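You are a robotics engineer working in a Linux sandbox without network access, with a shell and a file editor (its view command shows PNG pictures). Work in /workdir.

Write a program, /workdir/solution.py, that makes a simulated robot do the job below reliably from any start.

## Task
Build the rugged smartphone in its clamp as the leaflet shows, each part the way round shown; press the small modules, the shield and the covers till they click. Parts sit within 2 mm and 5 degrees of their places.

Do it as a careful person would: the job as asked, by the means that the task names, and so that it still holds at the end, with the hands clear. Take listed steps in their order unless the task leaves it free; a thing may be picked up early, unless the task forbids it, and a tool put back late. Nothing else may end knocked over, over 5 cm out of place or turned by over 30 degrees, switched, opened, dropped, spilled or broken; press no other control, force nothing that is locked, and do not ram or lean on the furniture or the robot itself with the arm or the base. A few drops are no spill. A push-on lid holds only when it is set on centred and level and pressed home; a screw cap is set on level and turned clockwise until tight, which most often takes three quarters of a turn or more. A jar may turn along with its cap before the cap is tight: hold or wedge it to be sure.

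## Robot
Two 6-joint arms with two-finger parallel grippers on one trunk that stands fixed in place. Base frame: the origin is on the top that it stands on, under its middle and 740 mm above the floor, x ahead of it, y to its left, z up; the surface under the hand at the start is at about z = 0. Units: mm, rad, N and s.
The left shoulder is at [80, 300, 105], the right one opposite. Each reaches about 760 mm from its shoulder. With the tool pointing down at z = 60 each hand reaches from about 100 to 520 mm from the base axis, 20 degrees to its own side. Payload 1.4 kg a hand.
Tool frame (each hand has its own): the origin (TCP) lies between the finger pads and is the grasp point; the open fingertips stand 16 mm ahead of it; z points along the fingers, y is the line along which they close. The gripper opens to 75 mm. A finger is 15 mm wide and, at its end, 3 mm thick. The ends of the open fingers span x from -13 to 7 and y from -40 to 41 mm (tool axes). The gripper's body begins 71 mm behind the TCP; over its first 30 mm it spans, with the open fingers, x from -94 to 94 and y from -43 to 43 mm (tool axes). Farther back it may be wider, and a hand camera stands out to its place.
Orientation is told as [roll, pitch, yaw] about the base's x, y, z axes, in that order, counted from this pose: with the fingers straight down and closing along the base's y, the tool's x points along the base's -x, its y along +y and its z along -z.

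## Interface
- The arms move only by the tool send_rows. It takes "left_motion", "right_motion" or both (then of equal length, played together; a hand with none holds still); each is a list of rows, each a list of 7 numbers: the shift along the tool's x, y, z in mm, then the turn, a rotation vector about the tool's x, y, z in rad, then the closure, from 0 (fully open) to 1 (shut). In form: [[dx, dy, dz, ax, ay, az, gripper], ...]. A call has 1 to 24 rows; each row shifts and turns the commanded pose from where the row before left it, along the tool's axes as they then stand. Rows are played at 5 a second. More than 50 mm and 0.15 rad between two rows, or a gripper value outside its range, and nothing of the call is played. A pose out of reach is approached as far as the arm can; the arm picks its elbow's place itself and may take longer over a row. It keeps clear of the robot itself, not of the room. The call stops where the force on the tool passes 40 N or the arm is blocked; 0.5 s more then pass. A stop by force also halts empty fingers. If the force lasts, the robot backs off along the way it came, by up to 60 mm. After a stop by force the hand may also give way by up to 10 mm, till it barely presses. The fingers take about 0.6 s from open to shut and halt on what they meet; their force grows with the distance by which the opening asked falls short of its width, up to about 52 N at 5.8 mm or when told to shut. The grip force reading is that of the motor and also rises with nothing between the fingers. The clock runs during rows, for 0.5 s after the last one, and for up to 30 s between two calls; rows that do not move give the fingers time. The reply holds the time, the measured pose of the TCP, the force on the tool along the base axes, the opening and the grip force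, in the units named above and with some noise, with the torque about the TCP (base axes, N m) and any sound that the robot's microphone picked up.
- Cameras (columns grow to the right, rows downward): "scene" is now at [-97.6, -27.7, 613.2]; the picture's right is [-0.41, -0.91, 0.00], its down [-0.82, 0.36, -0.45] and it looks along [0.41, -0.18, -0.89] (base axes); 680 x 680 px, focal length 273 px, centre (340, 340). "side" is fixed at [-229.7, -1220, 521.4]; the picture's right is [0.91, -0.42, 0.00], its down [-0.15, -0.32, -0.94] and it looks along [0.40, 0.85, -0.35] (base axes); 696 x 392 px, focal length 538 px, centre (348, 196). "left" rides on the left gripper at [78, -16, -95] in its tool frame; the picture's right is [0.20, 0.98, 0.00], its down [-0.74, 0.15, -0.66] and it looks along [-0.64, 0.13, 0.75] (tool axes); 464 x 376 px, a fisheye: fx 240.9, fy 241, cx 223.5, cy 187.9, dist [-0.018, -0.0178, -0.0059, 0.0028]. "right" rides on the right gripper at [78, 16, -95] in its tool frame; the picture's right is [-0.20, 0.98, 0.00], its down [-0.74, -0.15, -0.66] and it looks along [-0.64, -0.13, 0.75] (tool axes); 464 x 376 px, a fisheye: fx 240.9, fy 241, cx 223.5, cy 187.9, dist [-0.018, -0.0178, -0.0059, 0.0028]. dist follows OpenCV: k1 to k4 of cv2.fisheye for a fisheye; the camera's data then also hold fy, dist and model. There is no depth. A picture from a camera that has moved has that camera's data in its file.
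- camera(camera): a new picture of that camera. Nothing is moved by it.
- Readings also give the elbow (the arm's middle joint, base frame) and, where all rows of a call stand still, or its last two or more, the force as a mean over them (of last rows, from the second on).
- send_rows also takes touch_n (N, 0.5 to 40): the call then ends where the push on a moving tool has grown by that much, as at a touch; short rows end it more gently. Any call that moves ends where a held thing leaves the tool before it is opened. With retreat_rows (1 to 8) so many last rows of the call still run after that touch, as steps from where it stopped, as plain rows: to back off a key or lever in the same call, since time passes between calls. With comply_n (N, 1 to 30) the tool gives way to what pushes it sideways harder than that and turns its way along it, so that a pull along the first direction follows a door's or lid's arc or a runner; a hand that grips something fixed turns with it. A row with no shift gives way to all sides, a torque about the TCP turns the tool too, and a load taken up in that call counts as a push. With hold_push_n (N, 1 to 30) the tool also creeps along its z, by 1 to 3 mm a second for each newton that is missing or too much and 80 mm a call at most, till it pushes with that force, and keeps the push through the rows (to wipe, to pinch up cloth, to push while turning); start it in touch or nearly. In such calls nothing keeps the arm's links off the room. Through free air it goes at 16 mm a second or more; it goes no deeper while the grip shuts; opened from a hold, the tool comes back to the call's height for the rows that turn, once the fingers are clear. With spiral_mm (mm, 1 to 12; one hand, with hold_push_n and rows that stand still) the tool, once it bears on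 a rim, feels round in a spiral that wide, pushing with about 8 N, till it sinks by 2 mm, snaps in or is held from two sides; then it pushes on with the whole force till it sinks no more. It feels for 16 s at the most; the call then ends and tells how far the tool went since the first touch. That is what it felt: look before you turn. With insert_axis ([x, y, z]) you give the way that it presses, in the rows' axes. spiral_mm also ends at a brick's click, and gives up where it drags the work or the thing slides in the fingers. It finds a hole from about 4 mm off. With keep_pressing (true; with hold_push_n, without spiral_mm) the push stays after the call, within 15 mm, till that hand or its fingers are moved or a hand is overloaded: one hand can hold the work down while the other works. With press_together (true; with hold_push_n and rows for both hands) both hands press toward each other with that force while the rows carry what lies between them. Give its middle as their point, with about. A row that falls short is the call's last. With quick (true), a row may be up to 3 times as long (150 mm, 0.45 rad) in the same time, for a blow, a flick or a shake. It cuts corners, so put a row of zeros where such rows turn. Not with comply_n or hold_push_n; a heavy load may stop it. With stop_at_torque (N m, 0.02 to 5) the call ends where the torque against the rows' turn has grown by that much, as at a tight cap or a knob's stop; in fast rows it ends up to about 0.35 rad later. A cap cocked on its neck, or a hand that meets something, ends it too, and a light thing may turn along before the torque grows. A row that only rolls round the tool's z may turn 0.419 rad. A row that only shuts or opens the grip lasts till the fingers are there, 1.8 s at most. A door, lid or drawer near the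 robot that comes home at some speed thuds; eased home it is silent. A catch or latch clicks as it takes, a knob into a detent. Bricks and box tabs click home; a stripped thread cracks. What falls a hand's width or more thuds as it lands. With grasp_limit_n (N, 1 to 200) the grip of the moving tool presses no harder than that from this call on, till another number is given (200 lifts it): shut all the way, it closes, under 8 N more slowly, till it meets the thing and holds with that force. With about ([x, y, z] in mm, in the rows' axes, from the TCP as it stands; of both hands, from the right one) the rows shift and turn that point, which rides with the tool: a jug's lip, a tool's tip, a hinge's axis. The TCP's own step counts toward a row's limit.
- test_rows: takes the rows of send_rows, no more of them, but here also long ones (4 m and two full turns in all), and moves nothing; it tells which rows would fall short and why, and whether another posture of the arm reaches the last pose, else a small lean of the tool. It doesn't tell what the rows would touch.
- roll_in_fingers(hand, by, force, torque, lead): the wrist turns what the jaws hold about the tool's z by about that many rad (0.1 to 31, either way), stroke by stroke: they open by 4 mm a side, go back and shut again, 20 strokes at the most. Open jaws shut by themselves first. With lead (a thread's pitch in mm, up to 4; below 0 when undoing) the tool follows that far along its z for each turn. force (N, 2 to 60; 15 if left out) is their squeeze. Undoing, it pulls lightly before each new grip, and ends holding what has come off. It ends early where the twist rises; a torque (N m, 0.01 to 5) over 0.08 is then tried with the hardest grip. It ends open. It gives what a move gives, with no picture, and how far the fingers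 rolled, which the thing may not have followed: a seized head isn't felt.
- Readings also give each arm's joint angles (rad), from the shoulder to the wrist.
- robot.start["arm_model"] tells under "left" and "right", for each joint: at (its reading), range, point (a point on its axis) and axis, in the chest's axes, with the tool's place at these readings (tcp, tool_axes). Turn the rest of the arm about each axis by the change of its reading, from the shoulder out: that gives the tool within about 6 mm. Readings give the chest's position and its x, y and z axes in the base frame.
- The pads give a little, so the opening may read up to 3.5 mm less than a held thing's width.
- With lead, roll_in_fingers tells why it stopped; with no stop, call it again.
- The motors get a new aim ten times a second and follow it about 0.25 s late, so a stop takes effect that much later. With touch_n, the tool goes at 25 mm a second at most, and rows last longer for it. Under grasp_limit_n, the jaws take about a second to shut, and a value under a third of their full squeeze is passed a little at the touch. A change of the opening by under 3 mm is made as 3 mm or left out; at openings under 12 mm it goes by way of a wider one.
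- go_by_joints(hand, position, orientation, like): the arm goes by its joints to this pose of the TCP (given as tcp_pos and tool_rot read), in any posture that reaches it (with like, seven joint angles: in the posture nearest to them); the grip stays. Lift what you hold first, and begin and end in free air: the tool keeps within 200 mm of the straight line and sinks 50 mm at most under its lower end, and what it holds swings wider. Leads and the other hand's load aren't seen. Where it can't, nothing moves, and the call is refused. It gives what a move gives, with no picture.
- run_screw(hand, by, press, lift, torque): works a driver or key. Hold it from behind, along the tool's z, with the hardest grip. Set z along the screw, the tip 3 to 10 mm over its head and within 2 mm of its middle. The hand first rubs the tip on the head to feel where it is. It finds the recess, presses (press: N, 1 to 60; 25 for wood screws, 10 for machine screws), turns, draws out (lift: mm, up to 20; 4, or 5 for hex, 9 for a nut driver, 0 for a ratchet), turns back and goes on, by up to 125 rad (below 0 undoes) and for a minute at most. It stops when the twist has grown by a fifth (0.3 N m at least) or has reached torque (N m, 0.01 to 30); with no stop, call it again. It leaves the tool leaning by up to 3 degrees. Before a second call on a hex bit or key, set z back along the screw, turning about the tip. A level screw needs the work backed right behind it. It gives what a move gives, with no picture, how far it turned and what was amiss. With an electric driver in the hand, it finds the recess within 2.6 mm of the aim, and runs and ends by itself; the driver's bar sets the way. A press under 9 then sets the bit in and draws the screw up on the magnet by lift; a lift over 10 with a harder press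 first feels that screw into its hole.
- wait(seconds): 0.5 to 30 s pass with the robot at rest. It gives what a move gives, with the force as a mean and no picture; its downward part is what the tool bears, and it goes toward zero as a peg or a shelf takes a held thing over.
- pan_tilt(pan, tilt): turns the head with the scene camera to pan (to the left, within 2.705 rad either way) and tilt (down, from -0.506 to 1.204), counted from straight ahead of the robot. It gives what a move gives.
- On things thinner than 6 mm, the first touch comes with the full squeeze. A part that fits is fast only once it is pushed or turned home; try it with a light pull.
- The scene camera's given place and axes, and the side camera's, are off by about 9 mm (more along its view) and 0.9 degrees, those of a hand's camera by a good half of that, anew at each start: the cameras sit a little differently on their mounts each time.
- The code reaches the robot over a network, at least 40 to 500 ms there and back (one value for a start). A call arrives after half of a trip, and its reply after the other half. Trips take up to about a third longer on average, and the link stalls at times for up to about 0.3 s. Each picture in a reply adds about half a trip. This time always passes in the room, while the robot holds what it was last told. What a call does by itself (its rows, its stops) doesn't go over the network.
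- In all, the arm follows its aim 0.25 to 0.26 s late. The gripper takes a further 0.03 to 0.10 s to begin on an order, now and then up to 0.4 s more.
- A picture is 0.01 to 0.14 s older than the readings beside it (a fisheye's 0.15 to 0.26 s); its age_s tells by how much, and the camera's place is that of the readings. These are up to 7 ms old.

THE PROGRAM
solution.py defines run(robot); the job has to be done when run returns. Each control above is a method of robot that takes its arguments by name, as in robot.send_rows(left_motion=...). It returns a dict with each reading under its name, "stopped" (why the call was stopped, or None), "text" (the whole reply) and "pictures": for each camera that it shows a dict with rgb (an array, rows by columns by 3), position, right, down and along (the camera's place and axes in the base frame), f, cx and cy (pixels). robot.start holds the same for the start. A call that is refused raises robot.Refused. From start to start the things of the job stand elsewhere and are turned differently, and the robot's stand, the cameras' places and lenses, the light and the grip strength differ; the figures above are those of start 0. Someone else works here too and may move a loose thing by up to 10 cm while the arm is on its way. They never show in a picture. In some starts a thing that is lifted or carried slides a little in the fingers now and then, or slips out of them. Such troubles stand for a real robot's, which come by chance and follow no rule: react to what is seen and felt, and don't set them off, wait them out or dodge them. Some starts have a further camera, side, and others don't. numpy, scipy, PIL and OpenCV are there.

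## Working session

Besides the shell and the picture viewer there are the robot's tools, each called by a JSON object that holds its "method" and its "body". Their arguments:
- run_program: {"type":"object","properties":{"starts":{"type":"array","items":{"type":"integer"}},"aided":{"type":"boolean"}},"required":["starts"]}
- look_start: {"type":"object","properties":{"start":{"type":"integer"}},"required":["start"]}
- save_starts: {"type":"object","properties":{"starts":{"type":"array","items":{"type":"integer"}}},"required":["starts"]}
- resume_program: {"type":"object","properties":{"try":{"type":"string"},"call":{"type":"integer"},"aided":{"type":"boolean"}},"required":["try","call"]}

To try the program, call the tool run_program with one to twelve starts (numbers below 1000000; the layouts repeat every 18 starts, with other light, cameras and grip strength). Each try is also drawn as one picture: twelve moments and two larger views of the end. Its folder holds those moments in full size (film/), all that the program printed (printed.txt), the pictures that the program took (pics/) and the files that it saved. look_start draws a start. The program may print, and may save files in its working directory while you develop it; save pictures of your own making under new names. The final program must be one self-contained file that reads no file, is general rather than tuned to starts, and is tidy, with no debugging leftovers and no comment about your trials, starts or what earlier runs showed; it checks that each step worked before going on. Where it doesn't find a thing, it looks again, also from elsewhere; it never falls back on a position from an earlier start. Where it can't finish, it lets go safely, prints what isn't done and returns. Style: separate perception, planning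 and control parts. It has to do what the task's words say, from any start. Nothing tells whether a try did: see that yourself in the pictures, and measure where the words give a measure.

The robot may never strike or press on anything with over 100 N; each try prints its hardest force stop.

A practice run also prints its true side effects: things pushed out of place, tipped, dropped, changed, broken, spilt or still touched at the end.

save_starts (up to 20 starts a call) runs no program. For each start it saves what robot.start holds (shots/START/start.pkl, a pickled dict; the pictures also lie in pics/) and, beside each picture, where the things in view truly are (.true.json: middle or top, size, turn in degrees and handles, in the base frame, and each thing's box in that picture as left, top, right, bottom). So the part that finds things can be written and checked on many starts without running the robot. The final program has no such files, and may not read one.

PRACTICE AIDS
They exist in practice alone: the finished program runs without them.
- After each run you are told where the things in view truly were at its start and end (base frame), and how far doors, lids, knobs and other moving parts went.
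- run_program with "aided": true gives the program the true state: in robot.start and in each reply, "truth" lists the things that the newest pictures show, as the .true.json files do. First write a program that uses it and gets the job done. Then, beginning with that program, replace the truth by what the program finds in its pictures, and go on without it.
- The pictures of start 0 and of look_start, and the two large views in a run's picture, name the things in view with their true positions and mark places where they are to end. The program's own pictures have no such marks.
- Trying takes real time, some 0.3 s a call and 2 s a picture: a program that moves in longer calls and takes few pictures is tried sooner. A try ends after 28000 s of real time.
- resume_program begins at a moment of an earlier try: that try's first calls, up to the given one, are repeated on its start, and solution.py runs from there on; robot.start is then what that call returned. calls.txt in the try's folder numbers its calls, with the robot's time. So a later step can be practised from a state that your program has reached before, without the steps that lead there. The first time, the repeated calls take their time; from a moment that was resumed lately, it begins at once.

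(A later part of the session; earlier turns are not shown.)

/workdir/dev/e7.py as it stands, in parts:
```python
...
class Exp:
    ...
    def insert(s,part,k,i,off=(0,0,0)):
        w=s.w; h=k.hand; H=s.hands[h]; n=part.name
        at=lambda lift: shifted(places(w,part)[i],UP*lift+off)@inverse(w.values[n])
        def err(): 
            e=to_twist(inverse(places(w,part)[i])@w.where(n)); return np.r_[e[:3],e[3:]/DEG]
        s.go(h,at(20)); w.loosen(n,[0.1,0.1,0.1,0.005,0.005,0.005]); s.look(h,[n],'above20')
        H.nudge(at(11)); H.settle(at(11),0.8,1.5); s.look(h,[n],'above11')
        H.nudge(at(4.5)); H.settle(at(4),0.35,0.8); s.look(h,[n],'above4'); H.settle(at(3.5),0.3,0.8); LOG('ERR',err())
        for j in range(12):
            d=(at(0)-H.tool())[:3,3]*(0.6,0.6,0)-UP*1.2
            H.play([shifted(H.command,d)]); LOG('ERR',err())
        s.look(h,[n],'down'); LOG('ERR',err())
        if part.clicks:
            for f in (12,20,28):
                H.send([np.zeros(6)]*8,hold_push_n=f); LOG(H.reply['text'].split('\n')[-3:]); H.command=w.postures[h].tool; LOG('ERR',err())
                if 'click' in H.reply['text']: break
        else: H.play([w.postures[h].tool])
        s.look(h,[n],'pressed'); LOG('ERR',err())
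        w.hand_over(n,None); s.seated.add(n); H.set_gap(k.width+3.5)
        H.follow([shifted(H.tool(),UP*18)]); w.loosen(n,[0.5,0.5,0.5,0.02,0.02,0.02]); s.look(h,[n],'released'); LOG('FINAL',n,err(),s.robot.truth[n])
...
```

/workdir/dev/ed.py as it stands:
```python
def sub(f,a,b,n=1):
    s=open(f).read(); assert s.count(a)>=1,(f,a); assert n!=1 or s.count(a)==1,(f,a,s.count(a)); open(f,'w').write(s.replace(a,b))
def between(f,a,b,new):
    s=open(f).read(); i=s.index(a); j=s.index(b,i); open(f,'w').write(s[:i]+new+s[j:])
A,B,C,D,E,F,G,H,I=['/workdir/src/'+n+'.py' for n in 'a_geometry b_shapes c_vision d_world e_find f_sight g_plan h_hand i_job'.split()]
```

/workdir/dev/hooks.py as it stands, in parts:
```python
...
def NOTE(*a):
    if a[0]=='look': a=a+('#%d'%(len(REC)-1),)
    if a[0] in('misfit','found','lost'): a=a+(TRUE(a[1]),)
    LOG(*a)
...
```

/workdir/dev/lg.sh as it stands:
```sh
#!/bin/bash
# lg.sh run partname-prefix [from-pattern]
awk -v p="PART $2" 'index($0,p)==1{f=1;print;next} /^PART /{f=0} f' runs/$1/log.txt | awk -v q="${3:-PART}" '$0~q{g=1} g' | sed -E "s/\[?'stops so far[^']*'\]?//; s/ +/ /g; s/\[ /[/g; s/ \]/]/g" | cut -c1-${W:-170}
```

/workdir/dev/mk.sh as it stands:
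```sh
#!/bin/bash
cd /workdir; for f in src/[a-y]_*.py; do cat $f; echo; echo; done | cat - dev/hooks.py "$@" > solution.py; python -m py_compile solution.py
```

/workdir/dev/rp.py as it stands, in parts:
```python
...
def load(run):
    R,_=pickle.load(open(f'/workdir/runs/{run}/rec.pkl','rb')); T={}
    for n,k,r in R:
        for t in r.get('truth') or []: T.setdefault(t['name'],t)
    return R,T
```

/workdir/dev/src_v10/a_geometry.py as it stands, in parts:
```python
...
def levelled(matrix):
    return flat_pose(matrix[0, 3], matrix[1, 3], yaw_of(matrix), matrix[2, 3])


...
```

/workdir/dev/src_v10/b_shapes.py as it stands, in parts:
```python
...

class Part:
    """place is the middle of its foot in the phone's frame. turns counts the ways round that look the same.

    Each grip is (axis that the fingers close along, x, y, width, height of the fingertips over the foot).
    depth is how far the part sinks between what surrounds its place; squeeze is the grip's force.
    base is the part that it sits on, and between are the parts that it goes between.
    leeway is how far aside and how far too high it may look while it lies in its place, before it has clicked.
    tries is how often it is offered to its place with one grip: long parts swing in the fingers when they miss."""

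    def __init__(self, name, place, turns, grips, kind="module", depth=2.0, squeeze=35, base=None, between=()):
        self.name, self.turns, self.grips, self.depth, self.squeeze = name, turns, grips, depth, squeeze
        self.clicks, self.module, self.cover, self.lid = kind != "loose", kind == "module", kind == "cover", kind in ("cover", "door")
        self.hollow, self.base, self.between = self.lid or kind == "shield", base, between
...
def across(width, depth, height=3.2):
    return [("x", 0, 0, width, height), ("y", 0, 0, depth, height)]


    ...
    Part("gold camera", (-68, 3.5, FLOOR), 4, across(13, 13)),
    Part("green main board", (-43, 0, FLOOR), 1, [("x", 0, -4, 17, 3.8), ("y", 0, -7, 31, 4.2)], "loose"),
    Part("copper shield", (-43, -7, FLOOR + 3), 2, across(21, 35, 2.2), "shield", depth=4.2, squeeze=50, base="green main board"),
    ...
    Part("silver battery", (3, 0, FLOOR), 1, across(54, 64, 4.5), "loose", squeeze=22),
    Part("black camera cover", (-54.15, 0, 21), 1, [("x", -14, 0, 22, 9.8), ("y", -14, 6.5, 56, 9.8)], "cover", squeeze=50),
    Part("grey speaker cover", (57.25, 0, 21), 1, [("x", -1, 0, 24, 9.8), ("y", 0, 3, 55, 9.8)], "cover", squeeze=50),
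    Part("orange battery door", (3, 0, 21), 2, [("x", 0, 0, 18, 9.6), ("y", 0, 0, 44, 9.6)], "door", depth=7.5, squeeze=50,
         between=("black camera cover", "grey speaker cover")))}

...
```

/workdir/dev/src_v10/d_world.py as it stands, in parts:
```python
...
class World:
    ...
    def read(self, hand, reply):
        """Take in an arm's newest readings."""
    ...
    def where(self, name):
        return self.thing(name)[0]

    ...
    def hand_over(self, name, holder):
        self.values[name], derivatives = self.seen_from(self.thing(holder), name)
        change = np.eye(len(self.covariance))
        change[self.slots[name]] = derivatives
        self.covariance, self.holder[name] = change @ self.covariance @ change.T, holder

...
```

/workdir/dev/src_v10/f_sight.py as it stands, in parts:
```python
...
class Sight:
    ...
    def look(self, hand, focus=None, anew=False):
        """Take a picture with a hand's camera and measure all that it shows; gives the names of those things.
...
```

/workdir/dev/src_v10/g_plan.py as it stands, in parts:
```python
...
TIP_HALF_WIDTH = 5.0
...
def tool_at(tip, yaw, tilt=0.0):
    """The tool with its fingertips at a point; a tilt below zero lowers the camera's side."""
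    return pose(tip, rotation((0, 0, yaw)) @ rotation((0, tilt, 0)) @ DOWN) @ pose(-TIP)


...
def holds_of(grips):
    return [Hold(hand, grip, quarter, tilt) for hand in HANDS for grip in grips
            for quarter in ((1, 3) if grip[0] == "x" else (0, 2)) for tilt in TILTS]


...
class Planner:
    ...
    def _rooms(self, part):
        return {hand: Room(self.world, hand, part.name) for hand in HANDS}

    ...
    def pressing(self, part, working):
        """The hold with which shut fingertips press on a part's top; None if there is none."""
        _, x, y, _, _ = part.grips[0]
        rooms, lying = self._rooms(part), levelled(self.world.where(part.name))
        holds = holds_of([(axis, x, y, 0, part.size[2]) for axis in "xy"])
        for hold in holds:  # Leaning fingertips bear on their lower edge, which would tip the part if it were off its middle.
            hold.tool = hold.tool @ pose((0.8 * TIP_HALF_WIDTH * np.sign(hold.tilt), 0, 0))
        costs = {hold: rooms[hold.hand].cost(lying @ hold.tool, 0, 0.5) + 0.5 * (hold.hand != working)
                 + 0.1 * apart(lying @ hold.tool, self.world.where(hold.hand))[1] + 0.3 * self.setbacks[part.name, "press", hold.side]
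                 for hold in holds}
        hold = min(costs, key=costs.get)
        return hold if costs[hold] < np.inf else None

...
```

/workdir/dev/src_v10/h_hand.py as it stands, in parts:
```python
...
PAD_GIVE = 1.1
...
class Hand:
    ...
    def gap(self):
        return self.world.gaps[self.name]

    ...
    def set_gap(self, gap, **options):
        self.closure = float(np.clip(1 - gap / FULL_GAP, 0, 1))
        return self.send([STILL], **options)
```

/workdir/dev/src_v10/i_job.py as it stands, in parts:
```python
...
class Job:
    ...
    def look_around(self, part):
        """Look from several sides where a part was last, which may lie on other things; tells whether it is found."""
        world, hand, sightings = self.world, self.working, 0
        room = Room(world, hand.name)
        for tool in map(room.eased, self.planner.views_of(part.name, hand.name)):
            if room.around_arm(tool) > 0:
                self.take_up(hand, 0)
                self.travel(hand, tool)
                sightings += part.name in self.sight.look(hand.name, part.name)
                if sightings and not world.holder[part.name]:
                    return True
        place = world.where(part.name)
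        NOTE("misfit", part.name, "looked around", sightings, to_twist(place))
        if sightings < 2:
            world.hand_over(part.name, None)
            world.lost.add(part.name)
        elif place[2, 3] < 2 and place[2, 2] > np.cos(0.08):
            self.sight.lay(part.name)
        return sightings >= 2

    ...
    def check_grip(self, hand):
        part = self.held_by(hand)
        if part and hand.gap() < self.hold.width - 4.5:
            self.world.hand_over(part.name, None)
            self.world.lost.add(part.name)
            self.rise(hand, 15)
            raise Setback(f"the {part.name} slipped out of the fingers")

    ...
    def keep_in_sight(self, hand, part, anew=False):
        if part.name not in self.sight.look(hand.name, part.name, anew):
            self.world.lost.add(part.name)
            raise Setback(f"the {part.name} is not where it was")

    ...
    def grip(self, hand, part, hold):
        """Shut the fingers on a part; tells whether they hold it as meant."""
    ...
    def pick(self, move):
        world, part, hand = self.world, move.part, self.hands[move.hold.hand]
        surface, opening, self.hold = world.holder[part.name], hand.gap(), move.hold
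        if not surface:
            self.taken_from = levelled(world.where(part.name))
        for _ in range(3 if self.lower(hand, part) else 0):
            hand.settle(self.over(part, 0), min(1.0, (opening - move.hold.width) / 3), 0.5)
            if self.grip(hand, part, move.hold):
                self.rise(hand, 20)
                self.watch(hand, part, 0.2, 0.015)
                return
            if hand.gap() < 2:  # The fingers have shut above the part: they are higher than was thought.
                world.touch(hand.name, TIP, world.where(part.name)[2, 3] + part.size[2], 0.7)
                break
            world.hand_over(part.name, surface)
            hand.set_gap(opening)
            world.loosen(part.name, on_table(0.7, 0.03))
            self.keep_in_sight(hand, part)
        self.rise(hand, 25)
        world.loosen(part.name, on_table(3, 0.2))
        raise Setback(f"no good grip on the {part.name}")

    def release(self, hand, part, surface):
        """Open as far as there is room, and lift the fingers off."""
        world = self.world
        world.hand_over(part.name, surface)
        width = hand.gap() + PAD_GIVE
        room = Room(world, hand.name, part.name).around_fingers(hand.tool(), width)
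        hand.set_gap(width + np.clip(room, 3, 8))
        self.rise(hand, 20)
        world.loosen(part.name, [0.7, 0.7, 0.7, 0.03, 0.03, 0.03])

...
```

```bash
cd /workdir && cat src/f_sight.py src/d_world.py
```

```text
# ======================================================================================
# Perception: taking pictures, and measuring the things in them
# ======================================================================================


def on_table(shift, turn):
    """The spread of a thing that lies flat on the table."""
    return np.array([shift, shift, 0.05, 1e-4, 1e-4, turn])


class Sight:
    """Takes pictures and tells the world what they show."""

    def __init__(self, robot, world):
        self.robot, self.world, self.finger_shapes, self.scenery = robot, world, {}, []

    def take(self, camera):
        return Picture(self.robot.camera(camera=camera)["pictures"][camera], camera)

    def shape(self, name):
        if name not in HANDS:
            return SHAPES[name]
        gap = round(self.world.gaps[name], 1)
        if gap not in self.finger_shapes:
            self.finger_shapes[gap] = Shape(finger_solids(gap), outline_only=True)
        return self.finger_shapes[gap]

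    def in_front(self, picture, name, placement=None, slack=0.0, on_top=False):
        """The other things, in the camera's frame, that may show beside or before this one.

        What a hollow part goes over is only its backdrop; so is everything for a part that lies on top."""
        world, camera = self.world, inverse(self.world.camera(picture)[0])
        placement = camera @ world.where(name) if placement is None else placement
        radius = np.linalg.norm(self.shape(name).corners, axis=1).max() + slack
        covering, bodies = name in PARTS and PARTS[name].hollow and world.holder[name], []
        for other in world.things() + [picture.camera] * (picture.camera in HANDS):
            place = camera @ world.where(other)
            reach = radius / np.linalg.norm(placement[:3, 3]) + (
                np.linalg.norm(self.shape(other).corners, axis=1).max() / np.linalg.norm(place[:3, 3]))
            if other != name and np.linalg.norm(unit(place[:3, 3]) - unit(placement[:3, 3])) < reach:
                beneath = other in SHAPES and (on_top or covering and not (other in PARTS and PARTS[other].lid))
                bodies.append((BACKDROPS[other] if beneath else self.shape(other), place))
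        return bodies

    def _noise(self, picture, name, placement):
        """The errors that remain in a fit because a shape is not quite like the real thing.

        On the phone, whose edges get mixed up with a part's own, the part's distance and lean are less sure."""
        eye = inverse(placement)[:3, 3]
        distance, size = np.linalg.norm(eye), np.ptp(self.shape(name).corners[:, :2], axis=0).mean()
        blur, vague = 0.12 * distance / picture.focal[0], 0.002
        if name in PARTS and 10 < (self.world.camera(picture)[0] @ placement)[2, 3] < PARTS[name].places[0][2, 3] + 9:
            vague = 0.016 if PARTS[name].lid else 0.005
        noise = np.diag([blur ** 2] * 3 + [(2 * blur / size) ** 2 + vague ** 2] * 2 + [(2 * blur / size) ** 2])
        noise[:3, :3] += np.outer(eye, eye) * ((2.5 * blur / size) ** 2 + vague ** 2)
        return noise

    def fit(self, picture, name, play=np.zeros(6)):
        """The best fit of a thing near where it is expected; play is the spread by which it may have moved since."""
        expected, covariance = self.world.expect(picture, name)
        covariance = covariance + np.diag(np.square(play))
        guess, spread, shape = expected, covariance, self.shape(name)
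        pixel, size = np.linalg.norm(guess[:3, 3]) / picture.focal[0], np.ptp(shape.corners, axis=0)
        radius, turn = 3 * np.sqrt(np.trace(spread[:3, :3])), 3 * np.sqrt(spread[5, 5])
        others = self.in_front(picture, name, guess, radius)
        if name not in HANDS and max(radius, turn * size.max() / 2) > 5 * pixel:
            cell = max(1.2 * pixel, size.max() / 90)
            step = min(2.5 * cell / size.max(), 0.2)
            turns = np.arange(-(turn // step), turn // step + 1) * step
            height = FLOOR if name == "phone" else size[2] - 1
            guess = search(picture, shape, guess, radius + 2 * cell, turns, cell, height, others)[0][1]
            spread = spread + np.diag(np.square([cell, cell, 0, 0, 0, step]))
        spread = spread + np.diag(np.square([0.3, 0.3, 0.3, 0.003, 0.003, 0.003]))
        if name in HANDS and radius > 8:
            tries = [Fit(picture, shape, shifted(guess, shift), 2 * spread, others, (10, 6, 4, 2, 1.5), 250)
                     for shift in itertools.product((-6, 0, 6), (-6, 0, 6), (-13, 0, 13))]
            guess = max(tries, key=lambda each: each.support).pose
        fit = Fit(picture, shape, guess, 2 * spread, others, (4, 2, 1.5), 900 if name == "phone" else 500)
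        for first in (8, 14, 22) if name == "phone" and radius > 10 else ():
            if fit.support < 0.58:
                reaches = [*np.geomspace(first, 4, first // 3), 3, 2, 1.5]
                fit = max(fit, Fit(picture, shape, guess, 2 * spread, others, reaches, 900), key=lambda each: each.support)
        error, covariance = to_twist(inverse(fit.pose) @ expected), covariance + self._noise(picture, name, fit.pose)
        weight = np.linalg.solve(np.eye(6) + fit.information @ covariance, fit.information)
        error -= np.linalg.solve(fit.information + np.linalg.inv(covariance), fit.pull)
        fit.surprise, fit.play, fit.blind = float(error @ weight @ error), play, radius > 10
        return fit

    def accept(self, picture, name, fit):
        if name not in HANDS:
            self.world.loosen(name, fit.play)
        self.world.update(lambda: self.world.camera(picture), name, fit.pose, fit.information, fit.pull,
                          self._noise(picture, name, fit.pose))

    def measure(self, picture, name, support=0.5, play=np.zeros(6)):
        """Take in a thing's pose from a picture, if it is found where it is expected."""
        fit = self.fit(picture, name, play)
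        good = fit.support >= max(support, 0.42 * fit.blind) and fit.surprise <= 40 and fit.count >= 25
        TRACE(name, fit, good)
        if good:
            self.accept(picture, name, fit)
        return good

    def _locate(self, picture):
        """Measure the phone. It is not to be mistaken, so where a clear fit surprises, the arm is to blame."""
        fit = self.fit(picture, "phone")
        clear = fit.support > 0.55 and fit.count > 400
        TRACE("phone", fit, True)
        if clear and fit.surprise > 20:
            self.world.doubt(picture.camera, fit.surprise > 120)
        elif not clear and (fit.blind or fit.support < 0.4 or fit.surprise > 40 or fit.count < 25):
            return False
        self.accept(picture, "phone", fit)
        return True

    def shows(self, picture, name, within):
        place = self.world.expect(picture, name)[0][:3, 3]
        return np.linalg.norm(place) < within and place[2] > 0 and picture.inside(picture.project(place), 12)

    def likeness(self, picture, name):
        return Likeness(picture, SHAPES[name], self.world.expect(picture, name)[0], self.in_front(picture, name))

    def lay(self, name):
        """Take it that a part which was let go has come to lie flat on the table."""
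        place = self.world.where(name)
        self.world.set(name, flat_pose(*place[:2, 3], yaw_of(place)), on_table(2.5, 0.06))

    def _lay(self, picture, name, fit):
        """Start afresh with a part that was found lying on the table."""
        place = self.world.camera(picture)[0] @ fit.pose
        self.world.set(name, flat_pose(*place[:2, 3], yaw_of(place)), on_table(30, 0.3))
        self.accept(picture, name, fit)

    def _track(self, picture, name):
        """Measure a part that nothing should have moved; one that has gone from the table counts as lost."""
        expected = self.likeness(picture, name)
        if expected.shown < 0.5:
            return False
        if self.measure(picture, name, 0.58):
            return True
        if self.world.holder[name] == "phone" and not PARTS[name].clicks:
            return self.measure(picture, name, 0.65, on_table(1.5, 0.02))
        if self.world.holder[name] is None and expected.shown > 0.9 and expected.filled < 0.35:
            NOTE("lost", name)
            self.world.lost.add(name)
        return False

    def _follow(self, picture, name, anew):
        """Measure a part in the hand or on the phone, which may have slid.

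        The camera always sees a held part alike, so its pictures are only taken in when they show a change."""
        world = self.world
        fit = still = self.fit(picture, name)
        TRACE(name, fit, True)
        for play in (world.play(name, 0.7, 0.04), world.play(name, 2.5, 0.2), np.repeat((1.5, 0.12), 3)):
            if fit.support < 0.75 or fit.surprise > 12:
                other = self.fit(picture, name, play)
                TRACE("  wider", other, True)
                if other.support > fit.support + 0.1 or other.support > fit.support - 0.05 and other.surprise < fit.surprise - 12:
                    fit = other
        if fit.support < (0.3 if fit is still else 0.4) or fit.surprise > 40 or fit.count < 25:
            return False
        if anew or fit is not still or world.holder[name] not in HANDS:
            NOTE("   taken", fit.play, to_twist(inverse(still.pose) @ fit.pose))
            self.accept(picture, name, fit)
        return True

    def _confirm(self, picture, name):
        """Measure a part on the table that was seen a moment ago, though the fingers may hide or shade it."""
        if self.measure(picture, name, 0.38) or self.measure(picture, name, 0.58, on_table(2.5, 0.12)):
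            return True
        faint = self.fit(picture, name)
        shaded = faint.surprise <= 40 and (faint.support > 0.22 or self.likeness(picture, name).filled > 0.8)
        return shaded or self._inspect(picture, name)

    def _inspect(self, picture, name):
        """Measure a part on the table anew, whichever way round it lies."""
        part, (guess, spread) = PARTS[name], self.world.expect(picture, name)
        radius = 5 + 3 * np.sqrt(spread[0, 0] + spread[1, 1])
        fits = fits_near(part, picture, guess, radius, self.in_front(picture, name, guess, radius))
        fit = fits[0]
        NOTE("inspect", name, [(each.score, each.support, each.likeness.clean, each.likeness.shown) for each in fits], apart(fit.pose, guess))
        stayed = np.all(np.less(apart(fit.pose, guess), (4, 0.2)))
        if fit.score < 0.12 or fit.support < (0.35 if stayed else 0.5) or fit.likeness.clean < (0.5 if part.lid else 0.75):
            return False
        if not stayed or not self.measure(picture, name, 0.58):
            self._lay(picture, name, fit)
        return True

    def _recover(self, picture, name):
        """Find a part near where it was last, though it may have come to lie at a slant on other things."""
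        world, camera, fits = self.world, self.world.camera(picture)[0], []
        for height, lean in itertools.product((5, FLOOR + 1, FLOOR + 9), ((0, 0), (0.35, 0), (-0.35, 0), (0, 0.35), (0, -0.35))):
            guess = inverse(camera) @ pose((*world.where(name)[:2, 3], height), rotation((*lean, 0)))
            fits += fits_near(PARTS[name], picture, guess, 50, *(self.in_front(picture, name, guess, 50, on_top) for on_top in (False, True)))
        fit = max(fits, key=lambda each: each.score * each.likeness.shown)
        NOTE("recover", name, fit.score, fit.support, fit.likeness.shown, to_twist(camera @ fit.pose))
        if fit.score < 0.2 or fit.support < 0.5 or fit.likeness.shown < 0.7:
            return False
        world.set(name, inverse(world.where("phone")) @ camera @ fit.pose, [8, 8, 8, 0.2, 0.2, 0.2], "phone")
        self.accept(picture, name, fit)
        return True

    def _discover(self, picture, seen):
        """Find parts in the patches on the table that nothing known explains."""
        world, camera = self.world, self.world.camera(picture)[0]
        names = [name for name in world.things() if name in seen or name == "phone" or world.holder[name]] + [picture.camera]
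        bodies = [(self.shape(name), inverse(camera) @ world.where(name)) for name in names]
        bodies += [(shape, inverse(camera) @ place) for shape, place in self.scenery]
        for point, width, colour in patches(picture, camera, bodies, 400):
            if point[0] < 0 or cast(bodies, unit(moved(inverse(camera), point[None])))[0].any():
                continue
            found = []
            for name, part in PARTS.items():
                if name not in seen and not world.holder.get(name) and may_be(part, picture, width, colour):
                    fit = fits_near(part, picture, inverse(camera) @ flat_pose(*point[:2]), 0.6 * part.radius, bodies)[0]
                    found.append((fit.score * fit.likeness.clean ** 2, name, fit))
            score, name, fit = max(found, key=lambda item: item[0], default=(0, None, None))
            if score > (0.25 if name in world.things() else 0.15) and fit.support > 0.58 and (
                    fit.likeness.clean > (0.65 if PARTS[name].lid else 0.86) and fit.likeness.shown > 0.85 and fit.likeness.free > 0.55):
                if name not in world.things() or apart(camera @ fit.pose, world.where(name))[0] > 4:
                    NOTE("found", name, score, (camera @ fit.pose)[:2, 3], name in world.things())
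                    self._lay(picture, name, fit)
                seen.add(name)
                bodies.append((SHAPES[name], fit.pose))

    def look(self, hand, focus=None, anew=False):
        """Take a picture with a hand's camera and measure all that it shows; gives the names of those things.

        focus is the part at work; with anew, it is measured afresh."""
        world, picture, seen = self.world, self.take(hand), set()
        NOTE("look", hand, focus)
        if self.shows(picture, "phone", 330) and self._locate(picture):
            seen.add("phone")
        if world.gaps[hand] > 3:
            self.measure(picture, hand, 0.3)
        if focus in world.things():
            if world.holder[focus]:
                found = self._follow(picture, focus, anew)
            else:
                found = self._inspect(picture, focus) if anew else self._confirm(picture, focus)
            seen |= {focus} if found else set()
        for name in world.things():
            if name in PARTS and name != focus and self.shows(picture, name, 230 if world.holder[name] else 380):
                seen |= {name} if self._track(picture, name) else set()
        if self.scenery:
            self._discover(picture, seen)
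        if focus in world.lost and self._recover(picture, focus):
            seen.add(focus)
        self.picture = picture
        return seen
# ======================================================================================
# Perception: where the hands and the things truly are
# ======================================================================================

HANDS = ("left", "right")
JOINTS = [0, 1, 3, 4, 5, 6]
LINK_WEIGHTS = np.array([13.7, 10.8, 7.8, 7.8])


def read_pose(reply, hand):
    roll, pitch, yaw = reply[hand + "_tool_rot"]
    axes = rotation((0, 0, yaw)) @ rotation((0, pitch, 0)) @ rotation((roll, 0, 0)) @ DOWN
    return pose(reply[hand + "_tcp_pos"], axes)


class Chain:
    """The six joints of an arm: a swivel, three joints in one plane, a wrist that swings sideways, and a roll."""

    def __init__(self, start, hand):
        model = start["arm_model"][hand]
        chest = pose(start["chest position"], orthonormal(np.array(start["chest axes"]).T))
        self.rest, self.limits = np.array(model["at"])[JOINTS], np.array(model["range"])[JOINTS]
        self.points = moved(chest, np.array(model["point"])[JOINTS])
        self.axes = unit(np.array(model["axis"])[JOINTS]) @ chest[:3, :3].T
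        self.tool = chest @ pose(model["tcp"], orthonormal(np.array(model["tool_axes"]).T))
        wrist = self.points[5] + self.axes[5] * (self.axes[5] @ (self.points[4] - self.points[5]))
        self.wrist_in_tool = moved(inverse(self.tool), wrist)
        self.heading = np.arctan2(*(wrist - self.points[0])[1::-1])
        self.plane = np.cross(self.axes[1], UP) + 1j * UP
        self.links = np.diff(np.vstack([self.points[1:4], wrist]), axis=0) @ self.plane
        self.across = np.cross(self.axes[4], self.axes[5])

    def forward(self, angles):
        """The tool's pose, and a point on each joint's axis and its direction."""
        motion, points, axes = np.eye(4), [], []
        for axis, point, angle in zip(self.axes, self.points, angles - self.rest):
            points.append(moved(motion, point))
            axes.append(motion[:3, :3] @ axis)
            motion = motion @ screw(axis, point, angle)
        return motion @ self.tool, np.array(points), np.array(axes)

    def solve(self, tool):
        """Joint angles for a pose of the tool, whatever their limits; None if the arm is too short."""
        heading = np.arctan2(*(moved(tool, self.wrist_in_tool) - self.points[0])[1::-1])
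        swivel = wrapped(heading - self.heading) * np.sign(self.axes[0, 2])
        tool = screw(self.axes[0], self.points[0], -swivel) @ tool
        turn = tool[:3, :3] @ self.tool[:3, :3].T
        pointing, normal = turn @ self.axes[5], self.axes[1]
        swing = (np.arcsin(np.clip(normal @ pointing, -1, 1)) - np.arcsin(normal @ self.axes[5])) * np.sign(normal @ self.across)
        swung = rotation(self.axes[4] * swing)
        pitch = -np.angle((pointing @ self.plane) / (swung @ self.axes[5] @ self.plane))
        rolled = (rotation(normal * pitch) @ swung).T @ turn @ self.axes[4]
        roll = np.arctan2(-rolled @ self.across, rolled @ self.axes[4])
        upper, fore, hand = self.links
        span = (moved(tool, self.wrist_in_tool) - self.points[1]) @ self.plane - hand * np.exp(-1j * pitch)
        bend = (abs(span) ** 2 - abs(upper) ** 2 - abs(fore) ** 2) / (2 * abs(upper * fore))
        if abs(bend) > 1:
            return None
        elbow = np.arccos(bend) + np.angle(fore / upper)
        shoulder = -np.angle(span / (upper + fore * np.exp(-1j * elbow)))
        return self.rest + (swivel, shoulder, elbow, pitch - shoulder - elbow, swing, roll)

    def bend(self, angles):
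        """How far the elbow is from straight."""
        return angles[2] - self.rest[2] - np.angle(self.links[1] / self.links[0])

    def margin(self, angles):
        """How far the joints are from the nearest limit."""
        return -1.0 if angles is None else min((angles - self.limits[:, 0]).min(), (self.limits[:, 1] - angles).min())


class Posture:
    """An arm as its motors read it. direction tells for each joint which way it moved last."""

    def __init__(self, chain, angles, direction):
        self.angles, self.direction = angles, direction
        self.tool, self.points, self.axes = chain.forward(angles)
        centres = np.vstack([(self.points[1:4] + self.points[2:5]) / 2, 0.7 * self.points[5] + 0.3 * self.tool[:3, 3]])
        carried = np.arange(4) >= np.array([0, 0, 1, 2, 3, 3])[:, None]
        levers = np.einsum("jlc,jc->jl", centres - self.points[:, None], np.cross(-UP, self.axes))
        load = (levers * carried) @ LINK_WEIGHTS / 1000
        self.causes = np.stack([np.ones(6), load, direction, np.ones(6)])


# What a joint's true angle has beyond its reading: an offset, a sag for each N m of load, a slack against
# the way it last moved, and a drift that changes from posture to posture. Expected values and their spreads:
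JOINT_ERRORS = DEG * np.array([[0, 0, 0, 0, 0, 0], [0, 0.04, 0.1, 0.45, 0.85, 0.4],
                               [-0.1, -0.045, 0, 0, -0.04, -0.05], [0, 0, 0, 0, 0, 0]])
JOINT_SPREADS = DEG * np.array([[1.5, 1.2, 1.2, 2, 2, 2.5], [0, 0.03, 0.08, 0.3, 0.4, 0.3],
                                [0.03, 0.02, 0.02, 0.02, 0.02, 0.03], [0.07, 0.07, 0.05, 0.1, 0.18, 0.12]])
DRIFT_RANGE = 0.6
SLACK = np.maximum(np.abs(JOINT_ERRORS[2]), 0.04 * DEG)


class World:
    """A Kalman filter over the arms' errors, the cameras' mounts and the poses of all things.

    A frame is a pose in the base frame together with its twist's derivatives by the filter's states.
    A thing's holder is the hand or the phone that it moves with, or None for the table."""

    def __init__(self, start):
        self.values, self.slots, self.holder, self.covariance = {}, {}, {}, np.zeros((0, 0))
        self.chains = {hand: Chain(start, hand) for hand in HANDS}
        self.postures, self.gaps, self.lost, self.seated, self.leaflet = {}, {}, set(), set(), None
        self.barred, self.heard = [], collections.Counter()
        for hand in HANDS:
            self.read(hand, start)
            mount = inverse(read_pose(start, hand)) @ Picture(start["pictures"][hand]).pose
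            self.set((hand, "joints"), JOINT_ERRORS.copy(), JOINT_SPREADS.ravel())
            self.set((hand, "stand"), np.eye(4), [0.7, 0.7, 0.7, 0.001, 0.001, 0.001])
            self.set((hand, "mount"), mount, [3.5, 3.5, 7, 0.01, 0.01, 0.01])
        self.set(("scene", "mount"), np.eye(4), [7, 7, 12, 0.015, 0.015, 0.015])

    def set(self, key, value, spread, holder=None):
        """Give a state a new value, and forget what was known of it."""
        if key not in self.slots:
            self.slots[key] = slice(len(self.covariance), len(self.covariance) + len(spread))
            self.covariance = np.pad(self.covariance, (0, len(spread)))
        self.values[key], self.holder[key] = value, holder
        self.lost.discard(key)
        self.forget(key, spread)

    def forget(self, key, spread):
        """Drop what was known of a state in the directions for which a spread is given."""
        index = self.slots[key].start + np.flatnonzero(spread)
        self.covariance[index] = self.covariance[:, index] = 0
        self.loosen(key, spread)

    def loosen(self, key, spread):
        self.covariance[self.slots[key], self.slots[key]] += np.diag(np.square(spread))

    def doubt(self, hand, wholly=False):
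        """Trust less what is known of an arm's drift, which a push or a jolt changes, or of all its errors."""
        self.loosen((hand, "joints"), (JOINT_SPREADS * np.array([0.5 * wholly] * 3 + [0.7])[:, None]).ravel())

    def play(self, name, shift, turn):
        """A spread in the directions in which a thing can move: fingers let it slide along their pads and swing between them."""
        closing = np.abs(self.values[name][1, :3]) > 0.7
        return np.repeat((shift, turn), 3) * (np.r_[~closing, closing] if self.holder[name] in HANDS else 1)

    def read(self, hand, reply):
        """Take in an arm's newest readings."""
        chain, before = self.chains[hand], self.postures.get(hand)
        angles, direction = chain.solve(read_pose(reply, hand)), np.zeros(6)
        self.gaps[hand] = reply[hand + "_finger_gap"]
        if angles is None:
            angles = np.array(reply[hand + "_joint angles"])[JOINTS]
        if before:
            step = angles - before.angles
            direction = np.clip(before.direction + step / SLACK, -1, 1)
            kept = np.ones(24)
            kept[18:] = np.exp(-(np.abs(step) + 0.3 * np.abs(step).max()) / DRIFT_RANGE)
            slot = self.slots[hand, "joints"]
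            self.values[hand, "joints"] *= kept.reshape(4, 6)
            self.covariance[slot] *= kept[:, None]
            self.covariance[:, slot] *= kept
            self.loosen((hand, "joints"), JOINT_SPREADS.ravel() * np.sqrt(1 - kept ** 2))
        self.postures[hand] = Posture(chain, angles, direction)

    def _fixed(self, matrix):
        return matrix, np.zeros((6, len(self.covariance)))

    def _extended(self, frame, key):
        result, derivatives = frame[0] @ self.values[key], frame[1].copy()
        derivatives[:, self.slots[key]] += adjoint(result)
        return result, derivatives

    def tool(self, hand):
        posture = self.postures[hand]
        motion, derivatives = self._extended(self._fixed(np.eye(4)), (hand, "stand"))
        errors, twists = (self.values[hand, "joints"] * posture.causes).sum(0), []
        for axis, point, error in zip(posture.axes, posture.points, errors):
            direction = motion[:3, :3] @ axis
            twists.append(np.r_[np.cross(moved(motion, point), direction), direction])
            motion = motion @ screw(axis, point, error)
        derivatives[:, self.slots[hand, "joints"]] = np.tile(np.transpose(twists), 4) * posture.causes.ravel()
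        return motion @ posture.tool, derivatives

    def camera(self, picture):
        carrier = self.tool(picture.camera) if picture.camera in HANDS else self._fixed(picture.pose)
        return self._extended(carrier, (picture.camera, "mount"))

    def thing(self, name):
        if name in HANDS:
            return self.tool(name)
        return self._fixed(np.eye(4)) if name is None else self._extended(self.thing(self.holder[name]), name)

    def things(self):
        return [key for key in self.values if isinstance(key, str) and key not in self.lost]

    def where(self, name):
        return self.thing(name)[0]

    def seen_from(self, frame, name):
        """A thing's pose in a frame, and the derivatives of its own twist."""
        place, derivatives = self.thing(name)
        return inverse(frame[0]) @ place, adjoint(inverse(place)) @ (derivatives - frame[1])

    def expect(self, picture, name):
        """A thing's pose in a picture's camera frame, and its covariance."""
        placement, derivatives = self.seen_from(self.camera(picture), name)
        return placement, derivatives @ self.covariance @ derivatives.T

    def hand_over(self, name, holder):
        self.values[name], derivatives = self.seen_from(self.thing(holder), name)
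        change = np.eye(len(self.covariance))
        change[self.slots[name]] = derivatives
        self.covariance, self.holder[name] = change @ self.covariance @ change.T, holder

    def update(self, frame_of, name, found, information, pull, noise):
        """Take in the normal equations for a thing's twist from the pose found in a frame.

        noise is the covariance of the errors that those equations leave out."""
        damping = np.linalg.inv(np.eye(6) + information @ noise)
        information, pull, taken = damping @ information, damping @ pull, np.zeros(len(self.covariance))
        for _ in range(2):
            placement, derivatives = self.seen_from(frame_of(), name)
            shared = self.covariance @ derivatives.T
            gain = shared @ np.linalg.inv(np.eye(6) + information @ derivatives @ shared)
            step = gain @ (pull - information @ (to_twist(inverse(found) @ placement) - derivatives @ taken)) - taken
            for key, slot in self.slots.items():
                if key[1] == "joints":
                    self.values[key] = self.values[key] + step[slot].reshape(4, 6)
                else:
                    self.values[key] = self.values[key] @ from_twist(step[slot])
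            taken += step
        self.covariance -= gain @ information @ shared.T
        self.covariance = (self.covariance + self.covariance.T) / 2

    def touch(self, name, point, height, spread):
        """Take in the height of a point of a hand or a thing."""
        place = self.where(name)
        up = place[2, :3]
        row = np.r_[up, np.cross(point, up)] / spread
        self.update(lambda: self._fixed(np.eye(4)), name, place, np.outer(row, row),
                    row * (height - moved(place, point)[2]) / spread, np.zeros((6, 6)))

    def errors(self, hand, angles):
        """What the joints would truly have beyond their readings at these angles."""
        posture = Posture(self.chains[hand], angles, np.zeros(6))
        return (self.values[hand, "joints"] * posture.causes)[:2].sum(0)

    def angles_for(self, hand, target):
        """The angles that the motors would read with the tool truly at the target; None if it is too far."""
        angles = self.chains[hand].solve(inverse(self.values[hand, "stand"]) @ target)
        return None if angles is None else angles - self.errors(hand, angles)
```

```bash
cd /workdir && for r in runs/*; do [ -f $r/log.txt ] || continue; awk -v r=$r '/^PART /{p=$0} /^MOVE/{m=$0} /gap/{g3=g2; g2=g1; match($0,/gap [0-9.]+/); g1=substr($0,RSTART+4,RLENGTH-4)} /^final/{ if (p ~ /board/) print r, m, g3, g2, g1}' $r/log.txt; done | tail -70; cat dev/final.py
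```

```text
runs/029_start54 MOVE green main board (right x 1) 0.00 place 15.90 22.90 22.90
runs/029_start55 MOVE green main board (left y 0) 0.00 place 29.90 38.90 38.90
runs/029_start56 MOVE green main board (left x 1) 0.00 place 15.90 23.90 23.90
runs/029_start57 MOVE green main board (left y 0) 0.00 place 29.90 38.90 38.90
runs/029_start58 MOVE green main board (left y 0) -0.12 place 29.90 38.90 38.90
runs/029_start59 MOVE green main board (left y 2) 0.00 place 29.90 38.00 38.00
runs/031_start23 MOVE green main board (left x 1) 0.00 place 16.20 22.10 22.10
runs/032_start62 MOVE green main board (right x 1) 0.00 place 16.00 23.00 23.00
runs/032_start63 MOVE green main board (right y 2) 0.00 place 29.80 34.50 38.90
runs/032_start64 MOVE green main board (left y 0) 0.00 place 30.00 38.90 38.90
runs/032_start65 MOVE green main board (left x 1) 0.00 place 16.10 24.00 24.00
runs/032_start66 MOVE green main board (left x 1) -0.24 place 15.90 24.00 24.00
runs/032_start67 MOVE green main board (left x 1) 0.00 place 16.00 23.80 23.80
runs/032_start68 MOVE green main board (left y 0) -0.12 place 29.80 38.80 38.80
runs/032_start69 MOVE green main board (left x 1) 0.00 place 15.90 23.80 23.80
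runs/032_start70 MOVE green main board (left x 1) -0.12 place 16.00 25.00 25.00
runs/032_start71 MOVE green main board (left x 1) 0.00 place 15.70 23.80 23.80
runs/035_start1017 MOVE green main board (right y 2) 0.00 place 29.90 38.90 38.90
runs/049_start1003 MOVE green main board (left x 1) 0.00 place 16.00 23.80 23.80
runs/049_start1017 MOVE green main board (right y 2) 0.00 place 29.90 38.90 38.90
runs/050_start1017 MOVE green main board (right y 2) 0.00 place 29.90 34.20 37.80
runs/050_start29 MOVE green main board (left x 1) 0.00 place 15.90 25.00 25.00
runs/050_start56 MOVE green main board (left x 1) 0.00 place 15.90 23.90 23.90
# builds the clean solution.py from src/
import glob,re,py_compile
parts=[]
for f in sorted(glob.glob('/workdir/src/[a-y]_*.py')):
    out=[]
    for l in open(f).read().split('\n'):
        s=l.strip()
        if s.startswith('NOTE("REFUSED"'):
            out[-1]=out[-1].replace(' as refusal',''); out.append(l[:len(l)-len(l.lstrip())]+'pass'); continue
        if re.match(r'(NOTE|TRACE|CALL)\(',s): continue
        out.append(l)
    parts.append('\n'.join(out).strip('\n'))
open('/workdir/solution.py','w').write('\n\n\n'.join(parts)+'\n')
py_compile.compile('/workdir/solution.py')
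```

```bash
cd /workdir && ls runs/052_start2019; W=200 dev/lg.sh 052_start2019 "green main" | tail -50
```

```text
calls.txt
film
film.png
pics
printed.txt
solution.pyawk: fatal: cannot open file `runs/052_start2019/log.txt' for reading: No such file or directory
```

```bash
cd /workdir && cat > dev/rel.py <<'E'
import pickle,glob,sys,collections
for r in sorted(glob.glob('/workdir/runs/0[2-9]*/rec.pkl')):
    try: REC,V=pickle.load(open(r,'rb'))
    except Exception as e: continue
    out=[]
    prev={'left':75,'right':75}; pc={'left':0,'right':0}
    for i,(n,k,rep) in enumerate(REC):
        if n=='send_rows':
            h='left' if 'left_motion' in k else 'right'
            rows=k[h+'_motion']; c=rows[-1][6]; g=rep[h+'_finger_gap']
            if len(rows)==1 and not any(rows[0][:6]) and pc[h]==1 and c<1 and prev[h]>3:
                a=75*(1-c)
                if a-g>0.7:
                    nx=[x[2][h+'_finger_gap'] for x in REC[i+1:i+3] if h+'_finger_gap' in x[2]]
                    out.append('#%d held %.1f asked %.1f got %.1f then %s grip %.1f'%(i,prev[h],a,g,nx,rep[h+'_grip_force']))
            pc[h]=c; prev[h]=g
    if out: print(r.split('/')[-2],out)
E
python dev/rel.py; ls runs/*/rec.pkl | wc -l; df -h /workdir | tail -1
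```

```text
020_start36 ['#124 held 8.0 asked 12.1 got 11.2 then [12.0] grip 0.0']
020_start48 ['#795 held 63.7 asked 67.8 got 65.9 then [67.7] grip 0.1']
020_start51 ['#562 held 63.6 asked 67.7 got 66.0 then [67.7] grip 0.0']
024_start53 ['#642 held 63.6 asked 67.7 got 66.0 then [67.5] grip 0.0']
026_start51 ['#104 held 63.6 asked 67.7 got 66.0 then [66.0] grip 0.0']
032_start63 ['#395 held 29.8 asked 38.9 got 34.5 then [38.9, 35.9] grip 0.0']
032_start66 ['#663 held 63.3 asked 67.4 got 66.3 then [66.3] grip 0.2']
032_start71 ['#589 held 63.7 asked 67.8 got 66.5 then [67.5] grip 0.0']
050_start1017 ['#418 held 29.9 asked 38.3 got 34.2 then [37.8] grip 0.0']
94
/dev/vda        252G   17G   65G  21% /
```

```bash
cd /workdir && for r in runs/03[3-7]_* runs/049* runs/050* runs/051*; do echo "$(basename $r): $(grep -E 'Setback|Stopped|Not done|built|tidy' $r/printed.txt | sed 's/Setback: the //; s/out of the fingers//' | tr '\n' ' ')"; done; grep -h "slipped" runs/0[2-5]*/printed.txt | sort | uniq -c | sort -rn
```

```text
033_start1000: grey speaker cover did not go in. The phone is built. 
033_start1001: Setback: no good grip on the white earpiece. The phone is built. 
033_start1002: loudspeaker did not go in. The phone is built. 
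033_start1003: orange battery door did not go in. The phone is built. 
033_start1004: Setback: no good grip on the white earpiece. grey speaker cover is not where it was. The phone is built. 
033_start1005: The phone is built. 
033_start1006: small teal camera slipped . blue charging module did not go in. The phone is built. 
033_start1007: The phone is built. 
033_start1008: Setback: no good grip on the blue charging module. The phone is built. 
033_start1009: Setback: no good grip on the white earpiece. Setback: no good grip on the white earpiece. orange battery door did not go in. The phone is built. 
033_start1010: The phone is built. 
033_start1011: The phone is built. 
034_start1012: orange battery door did not go in. The phone is built. 
034_start1013: The phone is built. 
034_start1014: blue charging module did not go in. The phone is built. 
034_start1015: small teal camera is not where it was. The phone is built. 
034_start1016: The phone is built. 
034_start1017: large black camera did not go in. Not done: a part near the large black camera came loose and was not heard to click again. 
035_start1017: Setback: no good grip on the loudspeaker. The phone is built. 
036_start1017: 
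037_start1017: 
049_start1003: Setback: no good grip on the large black camera. Setback: no good grip on the large black camera. Setback: no good grip on the large black camera. Setback: no good grip on the large black camera. Setback: no good grip on the large black camera. large black camera is not where it was. white earpiece did not go in. The phone is built. 
049_start1017: small teal camera is not where it was. small teal camera did not go in. Setback: no good grip on the red headphone jack. Setback: no good grip on the red headphone jack. Setback: no good grip on the red headphone jack. Setback: no good grip on the red headphone jack. red headphone jack did not go in. red headphone jack did not go in. red headphone jack did not go in. Setback: no good grip on the red headphone jack. Stopped: the red headphone jack would not go into its place. Not done: red headphone jack; blue charging module; loudspeaker; silver buzzer; yellow card reader; silver battery; black camera cover; grey speaker cover; orange battery door. 
049_start29: Setback: no good grip on the large black camera. Setback: no good grip on the large black camera. Setback: no good grip on the large black camera. small teal camera is not where it was. Stopped: no way was found to handle the small teal camera. Not done: small teal camera; white earpiece; gold camera; green main board; copper shield; red headphone jack; blue charging module; loudspeaker; silver buzzer; yellow card reader; silver battery; black camera cover; grey speaker cover; orange battery door. 
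049_start56: large black camera did not go in. white earpiece is not where it was. white earpiece is not where it was. Stopped: the white earpiece was not found. Not done: white earpiece; gold camera; green main board; copper shield; red headphone jack; blue charging module; loudspeaker; silver buzzer; yellow card reader; silver battery; black camera cover; grey speaker cover; orange battery door. 
050_start1017: blue charging module did not go in. Setback: no good grip on the loudspeaker. Setback: no good grip on the grey speaker cover. grey speaker cover is not where it was. The phone is built. 
050_start29: Setback: no good grip on the white earpiece. gold camera did not go in. The phone is built. 
050_start56: The phone is built. 
051_start2016: The phone is built. 
051_start2017: Setback: no good grip on the green main board. The phone is built. 
051_start2018: orange battery door did not go in. The phone is built. 
051_start2019: copper shield is not where it was. Setback: no good grip on the copper shield. copper shield did not go in. copper shield did not go in. copper shield is not where it was. copper shield did not go in. copper shield did not go in. copper shield did not go in. copper shield did not go in. copper shield did not go in. copper shield did not go in. Stopped: the copper shield would not go into its place. Not done: copper shield; red headphone jack; blue charging module; loudspeaker; silver buzzer; yellow card reader; silver battery; black camera cover; grey speaker cover; orange battery door. 
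051_start2020: silver battery slipped . silver battery slipped . orange battery door did not go in. The phone is built. 
051_start2021: copper shield did not go in. copper shield did not go in. copper shield did not go in. Setback: no good grip on the copper shield. copper shield did not go in. copper shield did not go in. copper shield did not go in. Stopped: the copper shield would not go into its place. Not done: copper shield; red headphone jack; blue charging module; loudspeaker; silver buzzer; yellow card reader; silver battery; black camera cover; grey speaker cover; orange battery door. 
051_start2022: Setback: no good grip on the small teal camera. The phone is built. 
051_start2023: silver battery slipped . silver battery slipped . The phone is built. 
051_start2024: blue charging module did not go in. silver battery slipped . The phone is built. 
     10 Setback: the silver battery slipped out of the fingers.
      6 Setback: the green main board slipped out of the fingers.
      2 Setback: the orange battery door slipped out of the fingers.
      1 Setback: the small teal camera slipped out of the fingers.
      1 Setback: the silver buzzer slipped out of the fingers.
      1 Setback: the red headphone jack slipped out of the fingers.
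      1 Setback: the large black camera slipped out of the fingers.
      1 Setback: the gold camera slipped out of the fingers.
      1 Setback: the copper shield slipped out of the fingers.
```

```bash
cd /workdir && cat runs/051_start2020/printed.txt; head -5 runs/051_start2020/calls.txt; ls runs/051_start2020 runs/051_start2020/pics | head -20; grep -n -i -E "leaves|left the|slip|held" runs/051_start2020/calls.txt | head
```

```text
Setback: the silver battery slipped out of the fingers.
Setback: the silver battery slipped out of the fingers.
Setback: the orange battery door did not go in.
The phone is built.
1 1.3 s go_by_joints
2 3.8 s send_rows
3 5.1 s go_by_joints
4 7.5 s send_rows
5 7.7 s camera
runs/051_start2020:
calls.txt
film
film.png
pics
printed.txt
solution.py

runs/051_start2020/pics:
000_left.json
000_left.png
000_right.json
000_right.png
000_scene.json
000_scene.png
000_side.json
000_side.png
006_scene.json
006_scene.png
009_left.json
```

```bash
cd /workdir && cp -r src dev/src_v10b 2>/dev/null; grep -n "grips\|grip\[" src/*.py | grep -v "^src/b_" ; sed -n 1,30p src/a_geometry.py
```

```text
src/g_plan.py:37:        self.hand, self.tilt, self.side = hand, tilt, (hand, grip[0], quarter)
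src/g_plan.py:48:def holds_of(grips):
src/g_plan.py:49:    return [Hold(hand, grip, quarter, tilt) for hand in HANDS for grip in grips
src/g_plan.py:50:            for quarter in ((1, 3) if grip[0] == "x" else (0, 2)) for tilt in TILTS]
src/g_plan.py:253:        rooms, holds = self._rooms(part), holds_of(part.grips)
src/g_plan.py:275:            takings = self._takings(other, rooms, holds_of(other.grips)) if gaps[other] < 25 else None
src/g_plan.py:284:        seatings = {each: cost for each, (cost, _) in self._seatings(part, rooms, holds_of(part.grips)).items()}
src/g_plan.py:289:        _, x, y, _, _ = part.grips[0]
"""Builds the rugged smartphone in its clamp.

Perception fits shapes of the parts to the hands' pictures, and from them also learns how far the soft arms are
from their readings. Planning picks the hand, the hold and the way for each part. Control takes the parts in the
leaflet's order, sets them in and presses them home, and goes on only once it has heard or seen that a step worked.
"""

import collections
import contextlib
import functools
import itertools
import re

import cv2
import numpy as np
from scipy import ndimage
from scipy.spatial import ConvexHull

# ======================================================================================
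# Geometry. Poses are 4 x 4 matrices, twists are [shift in mm, rotation vector in rad].
# ======================================================================================

DEG = np.pi / 180
UP = np.array([0.0, 0.0, 1.0])
DOWN = np.diag([-1.0, 1.0, -1.0])


def rotation(vector):
    return cv2.Rodrigues(np.asarray(vector, float))[0]
```

```bash
cd /workdir && cat > /tmp/e.py <<'E'
exec(open('/workdir/dev/ed.py').read())
sub(B,'''class Part:
    """place is the middle of its foot in the phone's frame. turns counts the ways round that look the same.

    Each grip is (axis that the fingers close along, x, y, width, height of the fingertips over the foot).
''','''# The fingers close along the axis, with their tips at x, y and that height over the part's foot. In letting go they open
# by spare at most: wider, they might wedge between what stands on the part itself, and lift it.
Grip = collections.namedtuple("Grip", "axis x y width height spare", defaults=[8.0])


class Part:
    """place is the middle of its foot in the phone's frame. turns counts the ways round that look the same.

''')
sub(B,'''    return [("x", 0, 0, width, height), ("y", 0, 0, depth, height)]''','''    return [Grip("x", 0, 0, width, height), Grip("y", 0, 0, depth, height)]''')
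sub(B,'''[("x", 0, -4, 17, 3.8), ("y", 0, -7, 31, 4.2)]''','''[Grip("x", 0, -4, 17, 3.8), Grip("y", 0, -7, 31, 4.2, spare=2.0)]''')
sub(B,'''[("x", -14, 0, 22, 9.8), ("y", -14, 6.5, 56, 9.8)]''','''[Grip("x", -14, 0, 22, 9.8), Grip("y", -14, 6.5, 56, 9.8)]''')
sub(B,'''[("x", -1, 0, 24, 9.8), ("y", 0, 3, 55, 9.8)]''','''[Grip("x", -1, 0, 24, 9.8), Grip("y", 0, 3, 55, 9.8)]''')
sub(B,'''[("x", 0, 0, 18, 9.6), ("y", 0, 0, 44, 9.6)], "door", depth=7.5, squeeze=50,
         between''','''[Grip("x", 0, 0, 18, 9.6), Grip("y", 0, 0, 44, 9.6)], "door", depth=7.5,
         squeeze=50, between''')
sub(G,'''        self.hand, self.tilt, self.side = hand, tilt, (hand, grip[0], quarter)
        _, x, y, self.width, self.height = grip
        self.tool = tool_at((x, y, self.height + TIP_HALF_WIDTH * abs(np.sin(tilt))), quarter * np.pi / 2, tilt)''','''        self.hand, self.tilt, self.side = hand, tilt, (hand, grip.axis, quarter)
        self.width, self.height, self.spare = grip.width, grip.height, grip.spare
        self.tool = tool_at((grip.x, grip.y, grip.height + TIP_HALF_WIDTH * abs(np.sin(tilt))), quarter * np.pi / 2, tilt)''')
sub(G,'''if grip[0] == "x" else''','''if grip.axis == "x" else''')
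sub(G,'''        _, x, y, _, _ = part.grips[0]
        rooms, lying = self._rooms(part), levelled(self.world.where(part.name))
        holds = holds_of([(axis, x, y, 0, part.size[2]) for axis in "xy"])''','''        rooms, lying = self._rooms(part), levelled(self.world.where(part.name))
        holds = holds_of([part.grips[0]._replace(axis=axis, width=0, height=part.size[2]) for axis in "xy"])''')
sub(I,'''        hand.set_gap(width + np.clip(room, 3, 8))''','''        hand.set_gap(width + min(max(room, 3), self.hold.spare))''')
sub(I,'''            self.sight.look(hand.name, part.name)
            NOTE("final"''','''            if part.clicks:
                self.sight.look(hand.name, part.name)
            else:
                self.keep_in_sight(hand, part)
            NOTE("final"''')
E
python /tmp/e.py && dev/mk.sh && grep -n "self.hold\b" src/i_job.py | head -20
```

```text
25:        self.clicked, self.snaps, self.doubts, self.hold, self.taken_from = set(), 0, [], None, None
154:        if part and hand.gap() < self.hold.width - 4.5:
242:        return shifted(levelled(self.world.where(part.name)) @ self.hold.tool, UP * lift)
247:        hover = part.size[2] - self.hold.height + (7 if on_phone else 4)
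257:        if on_phone or hand.gap() < part.span(self.hold) + 5:
266:        surface, opening, self.hold = world.holder[part.name], hand.gap(), move.hold
292:        hand.set_gap(width + min(max(room, 3), self.hold.spare))
419:        self.hold = hold
435:            spot = self.planner.spot_for(part, self.hold)
```

```bash
cd /workdir && cat > /tmp/e.py <<'E'
exec(open('/workdir/dev/ed.py').read())
sub(B,'''defaults=[8.0])''','''defaults=[np.inf])''')
sub(I,'''        hand.set_gap(width + min(max(room, 3), self.hold.spare))''','''        hand.set_gap(width + min(np.clip(room, 3, 8), self.hold.spare))''')
sub(I,'''            world.hand_over(part.name, surface)
            hand.set_gap(opening)''','''            world.hand_over(part.name, surface)
            hand.set_gap(min(opening, hand.gap() + PAD_GIVE + move.hold.spare))''')
E
python /tmp/e.py && dev/mk.sh
```

```text
(no output)
```

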